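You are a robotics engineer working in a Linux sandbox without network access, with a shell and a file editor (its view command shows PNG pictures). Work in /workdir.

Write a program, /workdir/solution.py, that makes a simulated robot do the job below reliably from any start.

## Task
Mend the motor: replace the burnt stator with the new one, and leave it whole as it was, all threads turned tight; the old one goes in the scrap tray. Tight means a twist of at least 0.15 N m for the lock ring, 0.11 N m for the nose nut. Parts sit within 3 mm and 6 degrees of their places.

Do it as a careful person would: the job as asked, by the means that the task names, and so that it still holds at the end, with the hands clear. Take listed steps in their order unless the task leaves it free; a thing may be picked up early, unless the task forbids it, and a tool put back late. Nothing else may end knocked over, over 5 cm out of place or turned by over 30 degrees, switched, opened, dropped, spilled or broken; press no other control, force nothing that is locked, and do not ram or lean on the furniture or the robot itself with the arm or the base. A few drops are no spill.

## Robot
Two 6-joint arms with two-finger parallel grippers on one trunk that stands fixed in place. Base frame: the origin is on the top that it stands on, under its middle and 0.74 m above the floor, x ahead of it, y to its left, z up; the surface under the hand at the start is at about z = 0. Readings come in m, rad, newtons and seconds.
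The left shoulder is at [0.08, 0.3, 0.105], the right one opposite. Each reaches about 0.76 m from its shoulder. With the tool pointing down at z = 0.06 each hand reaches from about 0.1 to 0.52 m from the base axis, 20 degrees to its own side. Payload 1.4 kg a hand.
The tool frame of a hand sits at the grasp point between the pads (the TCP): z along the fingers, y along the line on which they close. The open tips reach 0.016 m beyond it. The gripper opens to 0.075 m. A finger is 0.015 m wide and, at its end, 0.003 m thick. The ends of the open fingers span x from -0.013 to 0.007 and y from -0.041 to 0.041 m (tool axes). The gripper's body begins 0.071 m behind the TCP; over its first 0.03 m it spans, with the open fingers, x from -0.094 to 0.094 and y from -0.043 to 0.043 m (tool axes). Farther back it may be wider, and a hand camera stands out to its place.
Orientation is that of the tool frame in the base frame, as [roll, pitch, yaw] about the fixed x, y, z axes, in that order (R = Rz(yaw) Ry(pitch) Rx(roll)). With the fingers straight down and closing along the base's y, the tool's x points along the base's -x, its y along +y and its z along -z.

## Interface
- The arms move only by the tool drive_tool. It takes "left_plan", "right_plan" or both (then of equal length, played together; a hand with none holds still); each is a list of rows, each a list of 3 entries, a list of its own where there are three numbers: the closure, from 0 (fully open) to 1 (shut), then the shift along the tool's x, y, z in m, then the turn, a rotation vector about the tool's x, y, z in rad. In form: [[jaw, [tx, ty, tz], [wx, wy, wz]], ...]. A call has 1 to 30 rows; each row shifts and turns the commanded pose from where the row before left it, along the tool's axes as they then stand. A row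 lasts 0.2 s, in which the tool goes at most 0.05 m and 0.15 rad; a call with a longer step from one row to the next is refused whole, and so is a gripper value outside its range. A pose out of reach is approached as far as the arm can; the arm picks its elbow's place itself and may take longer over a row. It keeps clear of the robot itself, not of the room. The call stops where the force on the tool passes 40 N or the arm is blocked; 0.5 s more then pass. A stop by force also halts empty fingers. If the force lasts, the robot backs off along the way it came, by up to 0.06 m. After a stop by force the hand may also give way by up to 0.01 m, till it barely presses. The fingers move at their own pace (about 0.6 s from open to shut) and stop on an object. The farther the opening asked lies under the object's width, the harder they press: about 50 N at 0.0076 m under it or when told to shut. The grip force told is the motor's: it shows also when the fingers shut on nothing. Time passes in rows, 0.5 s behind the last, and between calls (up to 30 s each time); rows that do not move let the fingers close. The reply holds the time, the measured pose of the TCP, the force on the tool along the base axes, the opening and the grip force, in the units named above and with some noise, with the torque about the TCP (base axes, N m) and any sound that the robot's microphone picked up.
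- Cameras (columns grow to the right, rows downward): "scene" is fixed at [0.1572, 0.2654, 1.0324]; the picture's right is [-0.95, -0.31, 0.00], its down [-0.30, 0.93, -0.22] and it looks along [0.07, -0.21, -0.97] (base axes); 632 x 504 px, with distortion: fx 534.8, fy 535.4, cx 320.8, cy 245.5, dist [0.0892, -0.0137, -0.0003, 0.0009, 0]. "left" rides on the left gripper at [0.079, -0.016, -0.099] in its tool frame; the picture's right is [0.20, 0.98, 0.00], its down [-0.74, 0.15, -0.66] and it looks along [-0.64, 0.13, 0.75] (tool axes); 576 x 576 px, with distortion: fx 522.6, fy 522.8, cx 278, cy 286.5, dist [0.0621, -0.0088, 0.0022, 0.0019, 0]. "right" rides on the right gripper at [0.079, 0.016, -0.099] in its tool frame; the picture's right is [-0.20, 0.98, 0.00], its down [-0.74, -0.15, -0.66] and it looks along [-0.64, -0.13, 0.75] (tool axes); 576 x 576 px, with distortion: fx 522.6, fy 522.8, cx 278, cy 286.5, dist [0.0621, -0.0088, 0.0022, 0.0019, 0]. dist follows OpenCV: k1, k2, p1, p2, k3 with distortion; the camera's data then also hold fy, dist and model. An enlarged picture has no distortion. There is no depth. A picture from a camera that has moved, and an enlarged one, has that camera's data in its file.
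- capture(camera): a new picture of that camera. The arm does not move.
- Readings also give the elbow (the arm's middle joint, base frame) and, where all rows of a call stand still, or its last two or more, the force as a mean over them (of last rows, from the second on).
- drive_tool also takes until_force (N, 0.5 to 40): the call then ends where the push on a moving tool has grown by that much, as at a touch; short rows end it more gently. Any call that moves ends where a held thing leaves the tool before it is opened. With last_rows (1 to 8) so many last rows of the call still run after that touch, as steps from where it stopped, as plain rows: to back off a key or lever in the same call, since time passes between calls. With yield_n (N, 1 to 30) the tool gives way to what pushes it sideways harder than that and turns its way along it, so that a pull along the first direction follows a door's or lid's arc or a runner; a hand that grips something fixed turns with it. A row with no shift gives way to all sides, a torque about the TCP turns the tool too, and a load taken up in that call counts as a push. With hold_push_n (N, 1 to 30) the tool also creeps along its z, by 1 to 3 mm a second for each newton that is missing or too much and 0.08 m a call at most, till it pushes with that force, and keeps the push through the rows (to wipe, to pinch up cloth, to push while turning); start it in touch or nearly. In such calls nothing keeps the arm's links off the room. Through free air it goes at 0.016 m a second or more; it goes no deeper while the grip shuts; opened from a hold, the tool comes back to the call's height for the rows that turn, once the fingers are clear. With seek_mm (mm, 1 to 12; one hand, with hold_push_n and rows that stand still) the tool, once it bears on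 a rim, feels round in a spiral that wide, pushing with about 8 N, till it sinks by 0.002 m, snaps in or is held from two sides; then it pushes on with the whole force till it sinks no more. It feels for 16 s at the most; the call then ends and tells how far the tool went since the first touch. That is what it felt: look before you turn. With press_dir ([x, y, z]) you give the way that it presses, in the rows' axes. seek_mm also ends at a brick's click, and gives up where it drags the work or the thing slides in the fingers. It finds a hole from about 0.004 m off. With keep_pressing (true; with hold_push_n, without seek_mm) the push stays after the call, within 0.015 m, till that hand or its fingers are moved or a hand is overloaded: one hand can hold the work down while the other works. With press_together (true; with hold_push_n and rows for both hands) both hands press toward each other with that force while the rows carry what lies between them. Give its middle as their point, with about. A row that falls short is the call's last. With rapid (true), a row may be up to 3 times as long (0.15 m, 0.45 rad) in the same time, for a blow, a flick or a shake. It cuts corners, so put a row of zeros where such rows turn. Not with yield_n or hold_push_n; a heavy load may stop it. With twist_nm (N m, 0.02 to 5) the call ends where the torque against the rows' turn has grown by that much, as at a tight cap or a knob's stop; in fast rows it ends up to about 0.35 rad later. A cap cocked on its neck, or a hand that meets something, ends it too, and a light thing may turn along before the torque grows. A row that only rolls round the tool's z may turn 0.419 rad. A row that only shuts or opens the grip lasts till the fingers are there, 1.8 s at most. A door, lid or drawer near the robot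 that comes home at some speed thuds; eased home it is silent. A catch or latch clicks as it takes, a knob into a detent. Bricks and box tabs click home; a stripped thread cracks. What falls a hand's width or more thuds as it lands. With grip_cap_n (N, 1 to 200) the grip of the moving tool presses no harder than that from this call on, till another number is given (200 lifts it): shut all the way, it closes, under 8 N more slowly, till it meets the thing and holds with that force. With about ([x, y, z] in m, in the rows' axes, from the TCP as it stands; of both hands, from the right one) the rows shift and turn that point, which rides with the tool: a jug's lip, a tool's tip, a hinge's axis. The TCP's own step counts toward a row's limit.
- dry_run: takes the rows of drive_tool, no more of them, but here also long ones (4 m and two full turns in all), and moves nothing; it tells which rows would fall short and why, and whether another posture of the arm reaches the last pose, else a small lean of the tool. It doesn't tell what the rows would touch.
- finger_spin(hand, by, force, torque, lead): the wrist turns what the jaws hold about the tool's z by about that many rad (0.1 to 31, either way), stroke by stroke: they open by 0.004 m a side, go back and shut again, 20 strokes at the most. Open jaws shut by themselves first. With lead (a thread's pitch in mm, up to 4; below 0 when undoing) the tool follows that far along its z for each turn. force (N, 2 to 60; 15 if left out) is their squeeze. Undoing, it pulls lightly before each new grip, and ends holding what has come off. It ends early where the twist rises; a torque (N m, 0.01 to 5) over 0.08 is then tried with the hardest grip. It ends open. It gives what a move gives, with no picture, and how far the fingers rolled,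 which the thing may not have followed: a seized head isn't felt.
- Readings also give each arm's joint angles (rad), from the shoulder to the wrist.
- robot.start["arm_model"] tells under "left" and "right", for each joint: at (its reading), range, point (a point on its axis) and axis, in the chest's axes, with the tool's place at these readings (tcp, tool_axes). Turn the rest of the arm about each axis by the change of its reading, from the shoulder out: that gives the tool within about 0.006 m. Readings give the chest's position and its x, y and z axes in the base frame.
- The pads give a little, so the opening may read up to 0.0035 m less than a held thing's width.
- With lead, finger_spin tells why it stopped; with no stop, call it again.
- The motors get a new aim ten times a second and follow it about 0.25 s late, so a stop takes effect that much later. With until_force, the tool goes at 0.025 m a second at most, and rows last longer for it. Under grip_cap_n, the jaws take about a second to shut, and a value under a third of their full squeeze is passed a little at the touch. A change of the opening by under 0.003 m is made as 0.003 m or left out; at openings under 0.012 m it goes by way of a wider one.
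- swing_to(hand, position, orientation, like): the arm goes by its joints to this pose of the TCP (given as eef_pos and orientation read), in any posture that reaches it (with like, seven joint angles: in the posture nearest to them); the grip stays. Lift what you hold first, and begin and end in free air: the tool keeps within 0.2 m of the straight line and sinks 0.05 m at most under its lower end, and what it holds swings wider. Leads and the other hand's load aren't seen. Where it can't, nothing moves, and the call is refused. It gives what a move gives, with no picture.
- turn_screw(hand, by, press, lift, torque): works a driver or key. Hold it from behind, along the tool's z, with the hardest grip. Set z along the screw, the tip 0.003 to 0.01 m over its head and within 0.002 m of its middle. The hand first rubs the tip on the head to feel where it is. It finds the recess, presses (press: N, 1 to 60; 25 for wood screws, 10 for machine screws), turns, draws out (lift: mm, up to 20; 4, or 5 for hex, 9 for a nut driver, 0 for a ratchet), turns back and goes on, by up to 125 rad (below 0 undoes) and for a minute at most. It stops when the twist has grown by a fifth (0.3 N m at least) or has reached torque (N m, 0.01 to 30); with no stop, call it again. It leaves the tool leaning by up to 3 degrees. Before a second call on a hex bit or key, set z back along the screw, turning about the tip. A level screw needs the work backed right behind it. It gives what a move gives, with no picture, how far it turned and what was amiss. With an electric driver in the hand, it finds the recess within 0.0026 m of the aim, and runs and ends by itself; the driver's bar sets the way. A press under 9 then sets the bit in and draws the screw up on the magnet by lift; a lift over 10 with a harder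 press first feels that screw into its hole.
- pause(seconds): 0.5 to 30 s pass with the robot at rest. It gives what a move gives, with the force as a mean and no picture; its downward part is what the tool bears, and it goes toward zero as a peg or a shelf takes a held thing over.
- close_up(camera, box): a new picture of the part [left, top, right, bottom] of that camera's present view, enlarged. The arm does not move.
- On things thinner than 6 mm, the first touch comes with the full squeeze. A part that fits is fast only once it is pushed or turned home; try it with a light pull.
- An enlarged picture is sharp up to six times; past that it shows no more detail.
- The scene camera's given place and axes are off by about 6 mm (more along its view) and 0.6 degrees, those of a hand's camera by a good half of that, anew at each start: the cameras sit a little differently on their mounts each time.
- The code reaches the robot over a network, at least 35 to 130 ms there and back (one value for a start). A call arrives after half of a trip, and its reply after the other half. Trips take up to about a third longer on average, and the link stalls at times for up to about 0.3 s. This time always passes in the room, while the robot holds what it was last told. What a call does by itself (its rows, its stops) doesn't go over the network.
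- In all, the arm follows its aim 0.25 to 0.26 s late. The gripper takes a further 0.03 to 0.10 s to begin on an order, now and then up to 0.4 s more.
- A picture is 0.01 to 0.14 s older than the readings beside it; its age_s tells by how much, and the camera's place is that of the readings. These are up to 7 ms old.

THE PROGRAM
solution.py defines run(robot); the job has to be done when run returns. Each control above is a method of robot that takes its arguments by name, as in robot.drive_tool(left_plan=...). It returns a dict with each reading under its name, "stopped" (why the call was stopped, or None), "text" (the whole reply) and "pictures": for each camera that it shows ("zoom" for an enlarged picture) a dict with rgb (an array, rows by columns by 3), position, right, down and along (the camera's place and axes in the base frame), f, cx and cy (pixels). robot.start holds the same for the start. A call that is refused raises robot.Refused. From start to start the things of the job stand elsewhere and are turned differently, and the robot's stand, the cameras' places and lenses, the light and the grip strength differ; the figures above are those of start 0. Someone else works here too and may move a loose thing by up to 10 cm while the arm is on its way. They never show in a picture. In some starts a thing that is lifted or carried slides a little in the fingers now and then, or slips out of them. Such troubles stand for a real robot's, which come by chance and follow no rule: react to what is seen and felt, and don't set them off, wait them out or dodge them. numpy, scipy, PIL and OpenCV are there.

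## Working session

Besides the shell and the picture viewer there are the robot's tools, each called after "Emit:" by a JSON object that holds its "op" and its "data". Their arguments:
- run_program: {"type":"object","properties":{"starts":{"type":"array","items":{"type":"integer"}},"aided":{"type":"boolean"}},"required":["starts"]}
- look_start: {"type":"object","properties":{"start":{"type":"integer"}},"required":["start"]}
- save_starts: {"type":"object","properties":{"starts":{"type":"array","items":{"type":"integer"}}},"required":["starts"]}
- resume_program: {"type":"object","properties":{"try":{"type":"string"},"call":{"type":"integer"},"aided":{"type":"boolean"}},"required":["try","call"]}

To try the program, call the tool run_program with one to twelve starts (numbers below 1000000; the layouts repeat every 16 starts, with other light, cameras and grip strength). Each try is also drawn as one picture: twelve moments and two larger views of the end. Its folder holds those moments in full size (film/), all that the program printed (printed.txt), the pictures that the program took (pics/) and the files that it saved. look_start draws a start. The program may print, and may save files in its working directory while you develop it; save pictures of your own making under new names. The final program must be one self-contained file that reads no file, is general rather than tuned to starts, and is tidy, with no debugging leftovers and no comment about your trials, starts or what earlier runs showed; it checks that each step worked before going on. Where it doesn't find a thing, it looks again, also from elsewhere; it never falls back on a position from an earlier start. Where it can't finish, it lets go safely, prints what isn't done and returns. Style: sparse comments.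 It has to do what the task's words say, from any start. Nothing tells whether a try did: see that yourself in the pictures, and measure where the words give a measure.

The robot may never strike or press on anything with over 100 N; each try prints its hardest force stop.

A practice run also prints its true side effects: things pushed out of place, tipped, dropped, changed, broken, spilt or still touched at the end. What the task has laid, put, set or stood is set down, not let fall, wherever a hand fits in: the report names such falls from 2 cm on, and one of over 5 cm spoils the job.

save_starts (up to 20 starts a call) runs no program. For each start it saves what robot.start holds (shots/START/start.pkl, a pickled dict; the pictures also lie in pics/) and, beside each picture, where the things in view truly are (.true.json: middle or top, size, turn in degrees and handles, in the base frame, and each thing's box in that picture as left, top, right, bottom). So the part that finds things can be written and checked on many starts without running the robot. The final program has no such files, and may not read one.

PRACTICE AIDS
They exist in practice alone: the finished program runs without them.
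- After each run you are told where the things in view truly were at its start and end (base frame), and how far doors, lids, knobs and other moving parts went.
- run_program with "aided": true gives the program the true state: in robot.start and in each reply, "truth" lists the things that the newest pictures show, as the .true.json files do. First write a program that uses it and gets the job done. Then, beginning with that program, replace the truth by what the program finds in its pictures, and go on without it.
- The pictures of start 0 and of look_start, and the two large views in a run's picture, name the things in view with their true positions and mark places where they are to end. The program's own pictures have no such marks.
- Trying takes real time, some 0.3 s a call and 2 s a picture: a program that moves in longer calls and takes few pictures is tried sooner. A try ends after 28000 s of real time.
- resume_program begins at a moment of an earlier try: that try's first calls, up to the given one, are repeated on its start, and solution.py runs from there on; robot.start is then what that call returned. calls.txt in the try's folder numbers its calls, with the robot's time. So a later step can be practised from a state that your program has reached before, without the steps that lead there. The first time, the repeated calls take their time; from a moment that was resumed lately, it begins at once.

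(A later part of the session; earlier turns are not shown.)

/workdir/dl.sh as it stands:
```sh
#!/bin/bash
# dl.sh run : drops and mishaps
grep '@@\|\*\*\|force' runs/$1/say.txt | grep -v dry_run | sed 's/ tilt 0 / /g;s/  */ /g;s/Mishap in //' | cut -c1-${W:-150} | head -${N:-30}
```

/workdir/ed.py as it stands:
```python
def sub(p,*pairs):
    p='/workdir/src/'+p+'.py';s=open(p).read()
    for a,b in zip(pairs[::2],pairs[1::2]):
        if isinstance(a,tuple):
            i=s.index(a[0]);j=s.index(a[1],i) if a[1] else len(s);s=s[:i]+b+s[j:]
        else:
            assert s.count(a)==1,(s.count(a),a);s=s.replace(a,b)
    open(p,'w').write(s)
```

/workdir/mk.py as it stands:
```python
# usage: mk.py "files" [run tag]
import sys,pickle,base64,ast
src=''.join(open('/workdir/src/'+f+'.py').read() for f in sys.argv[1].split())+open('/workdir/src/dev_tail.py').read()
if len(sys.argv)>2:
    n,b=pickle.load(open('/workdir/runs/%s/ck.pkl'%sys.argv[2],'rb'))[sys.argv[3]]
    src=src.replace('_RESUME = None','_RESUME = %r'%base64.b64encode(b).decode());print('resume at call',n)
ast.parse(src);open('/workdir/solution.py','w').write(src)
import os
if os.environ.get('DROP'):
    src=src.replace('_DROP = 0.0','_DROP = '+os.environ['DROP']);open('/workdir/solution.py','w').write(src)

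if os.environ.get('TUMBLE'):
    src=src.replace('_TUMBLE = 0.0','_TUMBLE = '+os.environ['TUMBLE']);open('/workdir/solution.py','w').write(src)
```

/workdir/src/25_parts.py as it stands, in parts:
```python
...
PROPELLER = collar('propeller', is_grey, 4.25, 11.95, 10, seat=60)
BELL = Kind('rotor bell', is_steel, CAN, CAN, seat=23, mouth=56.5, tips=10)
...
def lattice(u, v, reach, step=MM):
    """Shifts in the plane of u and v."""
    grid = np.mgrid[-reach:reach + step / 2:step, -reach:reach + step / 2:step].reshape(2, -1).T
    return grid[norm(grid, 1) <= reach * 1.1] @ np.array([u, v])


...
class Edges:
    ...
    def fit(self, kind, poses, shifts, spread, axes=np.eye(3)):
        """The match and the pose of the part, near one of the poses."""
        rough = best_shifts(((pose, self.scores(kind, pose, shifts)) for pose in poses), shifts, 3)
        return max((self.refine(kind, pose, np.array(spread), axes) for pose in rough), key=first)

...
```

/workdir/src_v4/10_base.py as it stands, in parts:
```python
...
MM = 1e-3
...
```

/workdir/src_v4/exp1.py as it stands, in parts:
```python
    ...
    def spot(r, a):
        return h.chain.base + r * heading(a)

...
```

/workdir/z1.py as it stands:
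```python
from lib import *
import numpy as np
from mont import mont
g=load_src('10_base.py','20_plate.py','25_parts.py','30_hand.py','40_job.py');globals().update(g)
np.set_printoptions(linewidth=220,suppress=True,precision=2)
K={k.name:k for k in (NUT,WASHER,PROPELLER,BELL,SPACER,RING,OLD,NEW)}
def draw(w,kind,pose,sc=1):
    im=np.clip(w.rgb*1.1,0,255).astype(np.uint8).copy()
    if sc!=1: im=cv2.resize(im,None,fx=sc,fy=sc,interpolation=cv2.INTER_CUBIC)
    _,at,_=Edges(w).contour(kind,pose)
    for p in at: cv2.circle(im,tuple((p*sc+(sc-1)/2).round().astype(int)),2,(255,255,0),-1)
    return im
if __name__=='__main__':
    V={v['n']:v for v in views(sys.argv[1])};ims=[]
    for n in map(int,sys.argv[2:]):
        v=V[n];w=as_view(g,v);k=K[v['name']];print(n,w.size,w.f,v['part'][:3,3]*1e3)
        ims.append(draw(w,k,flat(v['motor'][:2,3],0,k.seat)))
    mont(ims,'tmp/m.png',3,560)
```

```bash
cd /workdir; OMP_NUM_THREADS=1 python3 td.py 028_start51:317 028_start51:396 028_start32:263 028_start32:166 028_start55:215 024_start41:333 024_start1:292 024_start41:302 | cut -c1-200
```

```text
028_start51:317 truth [0.311, 0.059, 0.011] 12 seen ([0.314, 0.063, 0.011], 14) 2.9s [[0.87, 0.7], [0.87, 0.64, 0.69]]
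028_start51:396 truth [0.315, 0.358, 0.011] 31 seen ([0.316, 0.363, 0.007], 28) 2.0s [[0.83], [0.8]]
028_start32:263 truth [0.388, 0.214, 0.005] 0 seen ([0.388, 0.208, 0.002], 0) 0.3s [[0.86], [0.86]]
028_start32:166 truth [0.445, 0.291, 0.005] 0 seen ([0.445, 0.285, 0.007], 0) 1.3s [[0.82, 0.3], [0.82, 0.3]]
028_start55:215 truth [0.363, 0.213, 0.005] 0 seen ([0.389, 0.224, 0.015], 91) 1.7s [[0.46], [0.42]]
024_start41:333 truth [0.383, 0.456, 0.005] 0 seen ([0.389, 0.45, 0.002], 0) 0.2s [[0.86], [0.86]]
024_start1:292 truth [0.205, 0.167, 0.007] 0 seen ([0.196, 0.149, 0.008], 0) 0.3s [[0.81], [0.81]]
024_start41:302 truth [0.492, 0.162, 0.007] 0 seen ([0.494, 0.153, 0.008], 0) 0.2s [[0.85], [0.85]]
```

View /workdir/tmp/m.png

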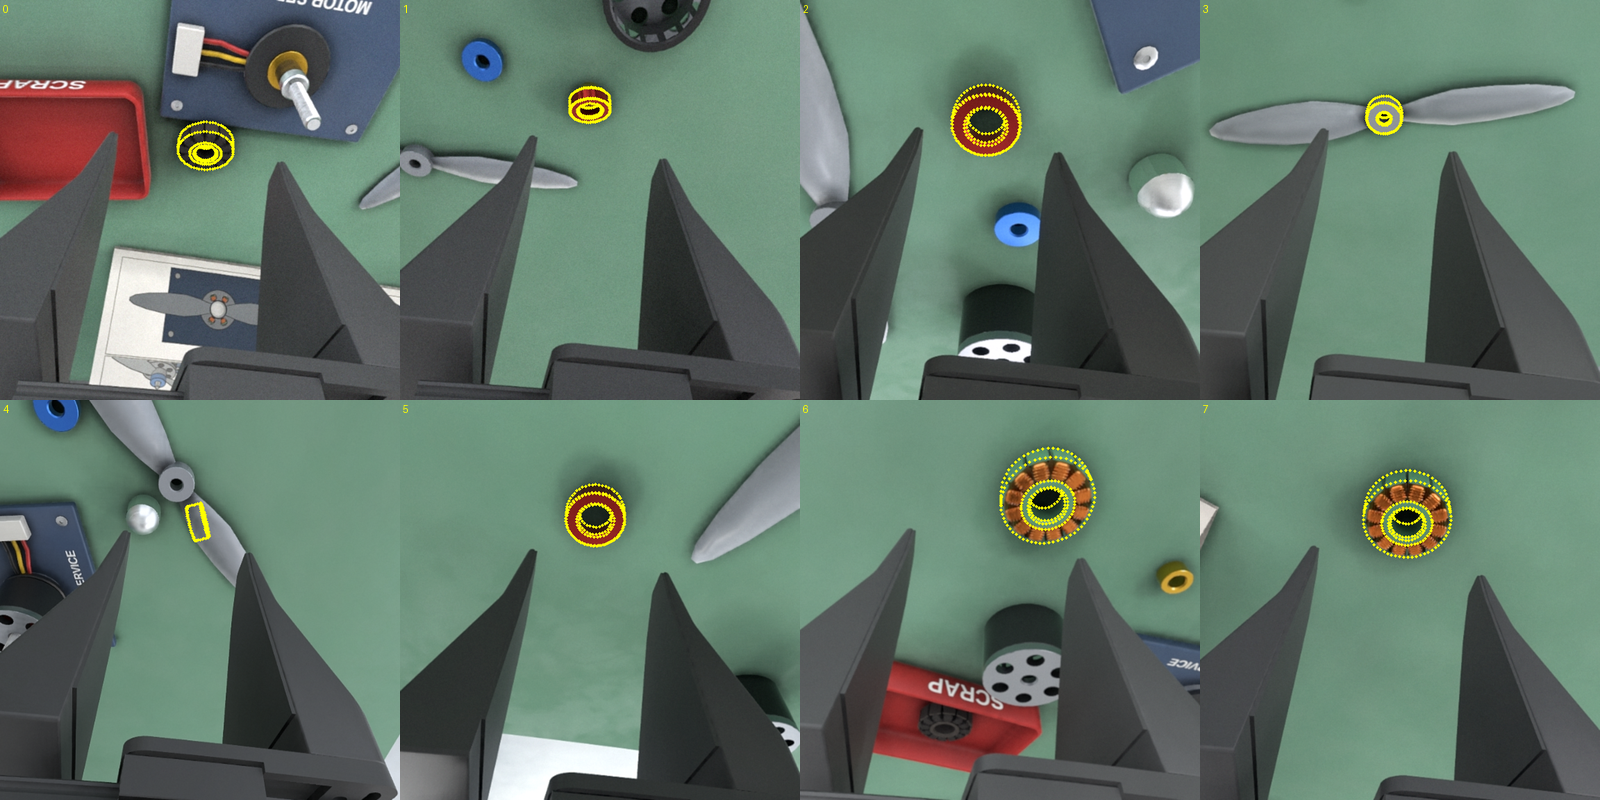

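```bash
cd /workdir; python3 - <<'E'
from ed import sub
sub('25_parts',
"        match, pose = self.fit(kind, poses, lattice(X, Y, 25 * MM if kind in (PROPELLER, BELL) else 10 * MM), spread)\n",
"""        shifts = lattice(X, Y, 25 * MM if kind is BELL else 10 * MM)
        if kind is PROPELLER:
            shifts = (shifts + spot[:3, 0] * np.arange(-45, 46, 15)[:, None, None] * MM).reshape(-1, 3)
        match, pose = self.fit(kind, poses, shifts, spread)
""",
"""        if worth > (0.6 if kind is PROPELLER else 0.75):
            return worth, pose
""","""        if worth > 0.75 or kind is PROPELLER:
            return worth, pose
""")
E
OMP_NUM_THREADS=1 python3 td.py 028_start32:166 028_start55:215 028_start51:172 028_start46:1211 028_start46:2064| cut -c1-200; TUMBLE=0.5 python3 mk.py "10_base 20_plate 25_parts 30_hand 40_job"
```

```text
028_start32:166 truth [0.445, 0.291, 0.005] 0 seen ([0.445, 0.285, 0.007], 0) 1.4s [[0.82, 0.27], [0.82, 0.27]]
028_start55:215 truth [0.363, 0.213, 0.005] 0 seen ([0.362, 0.211, 0.008], 0) 1.3s [[0.84], [0.84]]
028_start51:172 truth [0.342, 0.175, 0.013] 180 seen ([0.342, 0.18, 0.016], 0) 1.5s [[0.81, 0.36], [0.81, 0.34]]
028_start46:1211 truth [0.342, 0.366, 0.005] 0 seen ([0.335, 0.36, 0.007], 0) 1.3s [[0.8], [0.8]]
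Traceback (most recent call last):
  File "/workdir/td.py", line 8, in <module>
    r,n=a.split(':')[:2];v={v['n']:v for v in views(r)}[int(n)]
                           ~~~~~~~~~~~~~~~~~~~~~~~~~~~~^^^^^^^^
KeyError: 2064
```

Emit:
{"op": "run_program", "data": {"starts": [64,65,66,67,68,70,71,76], "aided": true}}

```text
start 64: the program ran to its end; ended at 1530 s after 1145 calls; force stops 0; side effects: none; picture: runs/029_start64/film.png
truly, at the start (base frame, m): new stator middle [0.19, 0.178, 0.007], turned 155.0 degrees; rotor bell middle [0.325, 0.099, 0.041], turned -135.0 degrees; long propeller middle [0.325, 0.099, 0.065], turned -135.0 degrees; propeller washer middle [0.325, 0.099, 0.074], turned -135.0 degrees; nose nut middle [0.325, 0.099, 0.091], turned -135.0 degrees; burnt stator middle [0.325, 0.099, 0.029], turned -135.0 degrees; scrap tray top [0.168, -0.098, 0.004], turned -47.0 degrees; scrap tray middle [0.168, -0.098, 0.013], turned -47.0 degrees; leaflet middle [0.558, -0.138, 0.133], turned -121.0 degrees
truly, at the end (base frame, m): new stator middle [0.325, 0.099, 0.029], turned 86.0 degrees; rotor bell middle [0.325, 0.099, 0.041], turned -84.0 degrees; long propeller middle [0.325, 0.099, 0.065], turned -135.0 degrees; propeller washer middle [0.325, 0.099, 0.074], turned -16.0 degrees; lock ring middle [0.325, 0.099, 0.04], turned 8.0 degrees; nose nut middle [0.325, 0.099, 0.091], turned -45.0 degrees; burnt stator middle [0.166, -0.102, 0.011], turned 142.0 degrees; scrap tray top [0.168, -0.098, 0.004], turned -47.0 degrees; scrap tray middle [0.168, -0.098, 0.013], turned -47.0 degrees; leaflet middle [0.558, -0.138, 0.133], turned -121.0 degrees

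start 65: the program ran to its end; ended at 1121 s after 805 calls; force stops 0; side effects: none; picture: runs/029_start65/film.png
truly, at the start (base frame, m): new stator middle [0.186, 0.123, 0.007], turned 135.0 degrees; rotor bell middle [0.396, 0.17, 0.041], turned -135.0 degrees; long propeller middle [0.396, 0.17, 0.065], turned -135.0 degrees; propeller washer middle [0.396, 0.17, 0.074], turned -135.0 degrees; nose nut middle [0.396, 0.17, 0.091], turned -135.0 degrees; burnt stator middle [0.396, 0.17, 0.029], turned -135.0 degrees; scrap tray top [0.326, -0.001, 0.004], turned -147.0 degrees; scrap tray middle [0.326, -0.001, 0.013], turned -147.0 degrees; leaflet middle [0.638, -0.055, 0.133], turned -121.0 degrees
truly, at the end (base frame, m): new stator middle [0.396, 0.17, 0.029], turned 64.0 degrees; rotor bell middle [0.396, 0.17, 0.041], turned -45.0 degrees; long propeller middle [0.396, 0.17, 0.065], turned -135.0 degrees; propeller washer middle [0.396, 0.17, 0.074], turned -142.0 degrees; lock ring middle [0.396, 0.17, 0.04], turned 96.0 degrees; nose nut middle [0.396, 0.17, 0.091], turned -71.0 degrees; burnt stator middle [0.328, -0.005, 0.011], turned -162.0 degrees; scrap tray top [0.326, -0.001, 0.004], turned -147.0 degrees; scrap tray middle [0.326, -0.001, 0.013], turned -147.0 degrees; leaflet middle [0.638, -0.055, 0.133], turned -121.0 degrees

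start 66: the program ran to its end; ended at 746 s after 437 calls; force stops 0; side effects: none; picture: runs/029_start66/film.png
truly, at the start (base frame, m): new stator middle [0.197, 0.255, 0.007], turned 24.0 degrees; rotor bell middle [0.361, 0.205, 0.041], turned -135.0 degrees; long propeller middle [0.361, 0.205, 0.065], turned -135.0 degrees; propeller washer middle [0.361, 0.205, 0.074], turned -135.0 degrees; nose nut middle [0.361, 0.205, 0.091], turned -135.0 degrees; burnt stator middle [0.361, 0.205, 0.029], turned -135.0 degrees; scrap tray top [0.291, 0.025, 0.004], turned 115.0 degrees; scrap tray middle [0.291, 0.025, 0.013], turned 115.0 degrees; leaflet middle [0.608, -0.011, 0.133], turned -128.0 degrees
truly, at the end (base frame, m): new stator middle [0.197, 0.255, 0.007], turned 24.0 degrees; brass spacer middle [0.361, 0.205, 0.05], turned -135.0 degrees; rotor bell middle [0.195, 0.155, 0.027], turned 142.0 degrees; long propeller middle [0.388, 0.393, 0.005], turned -51.0 degrees; propeller washer middle [0.339, 0.339, 0.004], turned -143.0 degrees; lock ring middle [0.361, 0.205, 0.04], turned -135.0 degrees; nose nut middle [0.281, 0.269, 0.013], turned -58.0 degrees; burnt stator middle [0.361, 0.205, 0.029], turned -135.0 degrees; scrap tray top [0.291, 0.025, 0.004], turned 115.0 degrees; scrap tray middle [0.291, 0.025, 0.013], turned 115.0 degrees; leaflet middle [0.608, -0.011, 0.133], turned -128.0 degrees
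Stopped: the rotor bell is not where it was. Not done: take off the rotor bell, take off the brass spacer, take off the lock ring, take off the burnt stator, lay out the nose nut, lay out the propeller washer, lay out the propeller, lay out the rotor bell, lay out the brass spacer, lay out the lock ring, put on the new stator, put on the lock ring, put on the brass spacer, put on the rotor bell, put on the propeller, put on the propeller washer, put on the nose nut.

start 67: the program ran to its end; ended at 452 s after 400 calls; force stops 0; side effects: none; picture: runs/029_start67/film.png
truly, at the start (base frame, m): new stator middle [0.136, 0.209, 0.007], turned -159.0 degrees; rotor bell middle [0.29, 0.134, 0.041], turned -135.0 degrees; long propeller middle [0.29, 0.134, 0.065], turned -135.0 degrees; propeller washer middle [0.29, 0.134, 0.074], turned -135.0 degrees; nose nut middle [0.29, 0.134, 0.091], turned -135.0 degrees; scrap tray top [0.244, -0.026, 0.004], turned -126.0 degrees; scrap tray middle [0.244, -0.026, 0.013], turned -126.0 degrees; leaflet middle [0.579, -0.016, 0.133], turned -139.0 degrees
truly, at the end (base frame, m): new stator middle [0.136, 0.209, 0.007], turned -159.0 degrees; rotor bell middle [0.319, 0.397, 0.018], turned -80.0 degrees; long propeller middle [0.414, 0.249, 0.005], turned -78.0 degrees; propeller washer middle [0.297, 0.285, 0.004], turned -5.0 degrees; lock ring middle [0.29, 0.134, 0.04], turned -135.0 degrees; nose nut middle [0.246, 0.231, 0.013], turned -53.0 degrees; burnt stator middle [0.29, 0.134, 0.029], turned -135.0 degrees; scrap tray top [0.244, -0.026, 0.004], turned -126.0 degrees; scrap tray middle [0.244, -0.026, 0.013], turned -126.0 degrees; leaflet middle [0.579, -0.016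, 0.133], turned -139.0 degrees
Stopped: the brass spacer cannot be found. Not done: take off the brass spacer, take off the lock ring, take off the burnt stator, lay out the nose nut, lay out the propeller washer, lay out the propeller, lay out the rotor bell, lay out the brass spacer, lay out the lock ring, put on the new stator, put on the lock ring, put on the brass spacer, put on the rotor bell, put on the propeller, put on the propeller washer, put on the nose nut.

start 68: the program ran to its end; ended at 515 s after 870 calls; force stops 0; side effects: none; picture: runs/029_start68/film.png
truly, at the start (base frame, m): new stator middle [0.454, 0.113, 0.007], turned -35.0 degrees; rotor bell middle [0.325, 0.17, 0.041], turned -135.0 degrees; long propeller middle [0.325, 0.17, 0.065], turned -135.0 degrees; propeller washer middle [0.325, 0.17, 0.074], turned -135.0 degrees; nose nut middle [0.325, 0.17, 0.091], turned -135.0 degrees; burnt stator middle [0.325, 0.17, 0.029], turned -135.0 degrees; scrap tray top [0.226, 0.024, 0.004], turned -69.0 degrees; scrap tray middle [0.226, 0.024, 0.013], turned -69.0 degrees; leaflet middle [0.602, -0.117, 0.133], turned -135.0 degrees
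truly, at the end (base frame, m): new stator middle [0.454, 0.113, 0.007], turned -35.0 degrees; rotor bell middle [0.325, 0.17, 0.041], turned -135.0 degrees; long propeller middle [0.325, 0.17, 0.065], turned -135.0 degrees; propeller washer middle [0.325, 0.17, 0.074], turned -135.0 degrees; nose nut middle [0.328, 0.481, 0.011], turned 160.0 degrees; burnt stator middle [0.325, 0.17, 0.029], turned -135.0 degrees; scrap tray top [0.226, 0.024, 0.004], turned -69.0 degrees; scrap tray middle [0.226, 0.024, 0.013], turned -69.0 degrees; leaflet middle [0.602, -0.117, 0.133], turned -135.0 degrees
Stopped: out of reach. Not done: take off the nose nut, take off the propeller washer, take off the propeller, take off the rotor bell, take off the brass spacer, take off the lock ring, take off the burnt stator, lay out the nose nut, lay out the propeller washer, lay out the propeller, lay out the rotor bell, lay out the brass spacer, lay out the lock ring, put on the new stator, put on the lock ring, put on the brass spacer, put on the rotor bell, put on the propeller, put on the propeller washer, put on the nose nut.

start 70: the program ran to its end; ended at 898 s after 3404 calls; force stops 0; side effects: none; picture: runs/029_start70/film.png
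truly, at the start (base frame, m): new stator middle [0.269, 0.049, 0.007], turned 134.0 degrees; rotor bell middle [0.255, 0.17, 0.041], turned -135.0 degrees; long propeller middle [0.255, 0.17, 0.065], turned -135.0 degrees; propeller washer middle [0.255, 0.17, 0.074], turned -135.0 degrees; nose nut middle [0.255, 0.17, 0.091], turned -135.0 degrees; burnt stator middle [0.255, 0.17, 0.029], turned -135.0 degrees; scrap tray top [0.13, 0.092, 0.004], turned 126.0 degrees; leaflet middle [0.568, 0.04, 0.133], turned -120.0 degrees; scrap tray middle [0.13, 0.092, 0.013], turned 126.0 degrees
truly, at the end (base frame, m): new stator middle [0.269, 0.049, 0.007], turned 134.0 degrees; brass spacer middle [0.219, 0.239, 0.005], turned -125.0 degrees; rotor bell middle [0.193, 0.459, 0.018], turned -49.0 degrees; long propeller middle [0.367, 0.322, 0.005], turned -66.0 degrees; propeller washer middle [0.392, 0.157, 0.004], turned -125.0 degrees; lock ring middle [0.255, 0.17, 0.04], turned -135.0 degrees; nose nut middle [0.341, 0.107, 0.013], turned -58.0 degrees; burnt stator middle [0.255, 0.17, 0.029], turned -135.0 degrees; scrap tray top [0.13, 0.092, 0.004], turned 126.0 degrees; scrap tray middle [0.13, 0.092, 0.013], turned 126.0 degrees; leaflet middle [0.568, 0.04, 0.133], turned -120.0 degrees
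Stopped: there is no room for the brass spacer. Not done: take off the brass spacer, take off the lock ring, take off the burnt stator, lay out the nose nut, lay out the propeller washer, lay out the propeller, lay out the rotor bell, lay out the brass spacer, lay out the lock ring, put on the new stator, put on the lock ring, put on the brass spacer, put on the rotor bell, put on the propeller, put on the propeller washer, put on the nose nut.
The hand is not drawn back: out of reach.

start 71: the program ran to its end; ended at 1269 s after 926 calls; force stops 0; side effects: none; picture: runs/029_start71/film.png
truly, at the start (base frame, m): new stator middle [0.433, -0.046, 0.007], turned 9.0 degrees; rotor bell middle [0.45, 0.09, 0.041], turned 180.0 degrees; long propeller middle [0.45, 0.09, 0.065], turned -180.0 degrees; propeller washer middle [0.45, 0.09, 0.074], turned -180.0 degrees; lock ring middle [0.45, 0.09, 0.04], turned -180.0 degrees; nose nut middle [0.45, 0.09, 0.091], turned 180.0 degrees; burnt stator middle [0.45, 0.09, 0.029], turned -180.0 degrees; scrap tray top [0.22, 0.01, 0.004], turned -180.0 degrees; leaflet middle [0.557, -0.281, 0.133], turned -175.0 degrees; scrap tray middle [0.22, 0.01, 0.013], turned -180.0 degrees
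truly, at the end (base frame, m): new stator middle [0.45, 0.09, 0.029], turned 23.0 degrees; rotor bell middle [0.45, 0.09, 0.041], turned -134.0 degrees; long propeller middle [0.45, 0.09, 0.065], turned 180.0 degrees; propeller washer middle [0.45, 0.09, 0.074], turned 176.0 degrees; lock ring middle [0.45, 0.09, 0.04], turned -93.0 degrees; nose nut middle [0.45, 0.09, 0.091], turned -161.0 degrees; burnt stator middle [0.223, 0.005, 0.011], turned 114.0 degrees; scrap tray top [0.22, 0.01, 0.004], turned 180.0 degrees; leaflet middle [0.557, -0.281, 0.133], turned -175.0 degrees; scrap tray middle [0.22, 0.01, 0.013], turned 180.0 degrees

start 76: the program ran to its end; ended at 2045 s after 1799 calls; force stops 0; side effects: none; picture: runs/029_start76/film.png
truly, at the start (base frame, m): new stator middle [0.437, 0.031, 0.007], turned 36.0 degrees; rotor bell middle [0.361, 0.134, 0.041], turned -135.0 degrees; long propeller middle [0.361, 0.134, 0.065], turned -135.0 degrees; propeller washer middle [0.361, 0.134, 0.074], turned -135.0 degrees; lock ring middle [0.361, 0.134, 0.04], turned -135.0 degrees; nose nut middle [0.361, 0.134, 0.091], turned -135.0 degrees; burnt stator middle [0.361, 0.134, 0.029], turned -135.0 degrees; scrap tray top [0.235, -0.044, 0.004], turned -59.0 degrees; leaflet middle [0.598, -0.192, 0.133], turned -134.0 degrees; scrap tray middle [0.235, -0.044, 0.013], turned -59.0 degrees
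truly, at the end (base frame, m): new stator middle [0.36, 0.135, 0.029], turned -47.0 degrees; brass spacer middle [0.337, 0.278, 0.005], turned -112.0 degrees; long propeller middle [0.394, 0.324, 0.005], turned -63.0 degrees; propeller washer middle [0.217, 0.141, 0.004], turned -152.0 degrees; lock ring middle [0.31, 0.343, 0.005], turned -28.0 degrees; nose nut middle [0.307, 0.224, 0.013], turned -82.0 degrees; burnt stator middle [0.237, -0.041, 0.011], turned 116.0 degrees; scrap tray top [0.235, -0.044, 0.004], turned -59.0 degrees; leaflet middle [0.598, -0.192, 0.133], turned -134.0 degrees; scrap tray middle [0.235, -0.044, 0.013], turned -59.0 degrees
Stopped: the lock ring cannot be stood upright. Not done: put on the lock ring, put on the brass spacer, put on the rotor bell, put on the propeller, put on the propeller washer, put on the nose nut.
```

```bash
cd /workdir; for r in 66 67 68 70 76; do echo == $r; N=16 W=118 ./dl.sh 029_start$r | cut -d'|' -f1; done
```

```text
== 66
#150 t223 @@ DROP propeller washer lean 1.07 
#151 t224 ** park(washer): the part slipped out of the fingers 
#212 t304 @@ DROP rotor bell lean 1.04 
#213 t305 ** park(bell): the part slipped out of the fingers 
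#255 t368 ** pick(bell .): the rotor bell is not where it was 
#273 t406 ** pick(bell .): the rotor bell is not where it was 
#291 t440 ** pick(bell .): the rotor bell is not where it was 
#309 t477 ** pick(bell .): the rotor bell is not where it was 
#327 t514 ** pick(bell .): the rotor bell is not where it was 
#345 t548 ** pick(bell .): the rotor bell is not where it was 
#363 t584 ** pick(bell .): the rotor bell is not where it was 
#381 t622 ** pick(bell .): the rotor bell is not where it was 
#399 t661 ** pick(bell .): the rotor bell is not where it was 
#417 t697 ** pick(bell .): the rotor bell is not where it was 
#435 t736 ** pick(bell .): the rotor bell is not where it was 
== 67
#151 t223 @@ DROP propeller washer lean 1.10 
#152 t224 ** park(washer): the part slipped out of the fingers 
#236 t319 @@ DROP brass spacer lean 1.01 
#237 t320 ** park(spacer): the part slipped out of the fingers 
#398 t445 ** Trouble in search(spacer [219.3 419.1]): the brass spacer cannot be found 
== 68
#134 t201 @@ DROP nose nut lean 1.11 
#135 t202 ** park(nut): the part slipped out of the fingers 
#202 t321 ** park(nut): out of reach 
#208 t325 ** set_down(nut T[319.4 311.4 22.3] tilt 138 yaw -85 0.0436): out of reach 
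#214 t328 ** set_down(nut T[319.4 311.4 22.3] tilt 138 yaw -85 0.0436): out of reach 
#220 t332 ** set_down(nut T[319.4 311.4 22.3] tilt 138 yaw -85 0.0436): out of reach 
#226 t335 ** set_down(nut T[319.4 311.4 22.3] tilt 138 yaw -85 0.0436): out of reach 
#231 t338 ** set_down(nut T[299.6 294.4 22.3] tilt 138 yaw -89 0.0436): out of reach 
#373 t375 ** set_down(nut T[299.6 293.7 23.7] tilt 143 yaw -89 0.0436): out of reach 
#476 t402 ** park(nut): out of reach 
#579 t429 ** park(nut): out of reach 
#584 t432 ** set_down(nut T[299.6 294.4 22.3] tilt 138 yaw -89 0.0436): out of reach 
#726 t471 ** set_down(nut T[299.6 293.7 23.7] tilt 143 yaw -89 0.0436): out of reach 
#868 t509 ** set_down(nut T[299.6 293.7 23.7] tilt 143 yaw -89 0.0436): out of reach 
== 70
#207 t294 @@ DROP brass spacer lean 0.93 
#208 t295 ** park(spacer): the part slipped out of the fingers 
#1818 t318 ** Trouble in park(spacer): there is no room for the brass spacer 
#3402 t318 ** Trouble in park(spacer): there is no room for the brass spacer 
#3404 t897 ** retire(): out of reach 
== 76
#189 t267 @@ DROP rotor bell lean 0.94 
#190 t268 ** park(bell): the part slipped out of the fingers 
#306 t430 ** offer(stator): the part slipped out of the fingers 
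#344 t463 @@ FLIP
#451 t575 ** fetch(ring): the lock ring cannot be stood upright 
#573 t709 ** fetch(ring): the lock ring cannot be stood upright 
#694 t842 ** fetch(ring): the lock ring cannot be stood upright 
#817 t976 ** fetch(ring): the lock ring cannot be stood upright 
#940 t1110 ** fetch(ring): the lock ring cannot be stood upright 
#1062 t1245 ** fetch(ring): the lock ring cannot be stood upright 
#1183 t1377 ** fetch(ring): the lock ring cannot be stood upright 
#1308 t1513 ** fetch(ring): the lock ring cannot be stood upright 
#1432 t1645 ** fetch(ring): the lock ring cannot be stood upright 
#1554 t1778 ** fetch(ring): the lock ring cannot be stood upright 
#1676 t1909 ** fetch(ring): the lock ring cannot be stood upright 
#1797 t2039 ** fetch(ring): the lock ring cannot be stood upright 
```

```bash
cd /workdir && ls && wc -l src/*.py && cat sy.sh dl.sh mk.py
```

```text
b1.py
build.sh
c1.py
c2.py
c3.py
c4.py
c5.py
c6.py
c7.py
dl.sh
e1.py
e2.py
e3.py
ed.py
f1.py
f2.py
f3.py
f4.py
geo.py
kin0.py
lg.py
lib.py
ls1.py
ls2.py
m1.py
mk.py
mont.py
n1.py
n2.py
os1.py
os2.py
p1.py
p2.py
p3.py
pics
rp.py
runs
s1.py
s2.py
s3.py
s4.py
s5.py
s6.py
shots
sl.py
solution.py
src
src_v1
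src_v2
src_v3
src_v4
start0
sy.sh
t1.py
td.py
tmp
ts.py
ts2.py
v1.py
vm.py
vw.py
w1.py
wb.py
wb2.py
z1.py
z2.py
z3.py
z4.py
z5.py
z6.py
z7.py
z8.py
   323 src/10_base.py
   148 src/20_plate.py
   282 src/25_parts.py
   300 src/30_hand.py
   802 src/40_job.py
   217 src/dev_tail.py
    57 src/exp1.py
    29 src/exp2.py
    28 src/exp3.py
    52 src/exp4.py
    36 src/exp5.py
    24 src/exp6.py
    64 src/exp7.py
     7 src/exp8.py
    19 src/exp9.py
    89 src/expb.py
  2477 total
#!/bin/bash
# sy.sh run from to
grep -v 'twirl\|comes_away(.*False\|learn_seat\|dry_run' runs/$1/say.txt | awk -v a=${2:-0} -v b=${3:-9999} '{n=substr($1,2)+0; if(n>=a&&n<=b)print}' | sed 's/ tilt 0//g;s/ -> None |/ |/;s/  */ /g' | cut -c1-${W:-190}
#!/bin/bash
# dl.sh run : drops and mishaps
grep '@@\|\*\*\|force' runs/$1/say.txt | grep -v dry_run | sed 's/ tilt 0 / /g;s/  */ /g;s/Mishap in //' | cut -c1-${W:-150} | head -${N:-30}
# usage: mk.py "files" [run tag]
import sys,pickle,base64,ast
src=''.join(open('/workdir/src/'+f+'.py').read() for f in sys.argv[1].split())+open('/workdir/src/dev_tail.py').read()
if len(sys.argv)>2:
    n,b=pickle.load(open('/workdir/runs/%s/ck.pkl'%sys.argv[2],'rb'))[sys.argv[3]]
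    src=src.replace('_RESUME = None','_RESUME = %r'%base64.b64encode(b).decode());print('resume at call',n)
ast.parse(src);open('/workdir/solution.py','w').write(src)
import os
if os.environ.get('DROP'):
    src=src.replace('_DROP = 0.0','_DROP = '+os.environ['DROP']);open('/workdir/solution.py','w').write(src)

if os.environ.get('TUMBLE'):
    src=src.replace('_TUMBLE = 0.0','_TUMBLE = '+os.environ['TUMBLE']);open('/workdir/solution.py','w').write(src)
```

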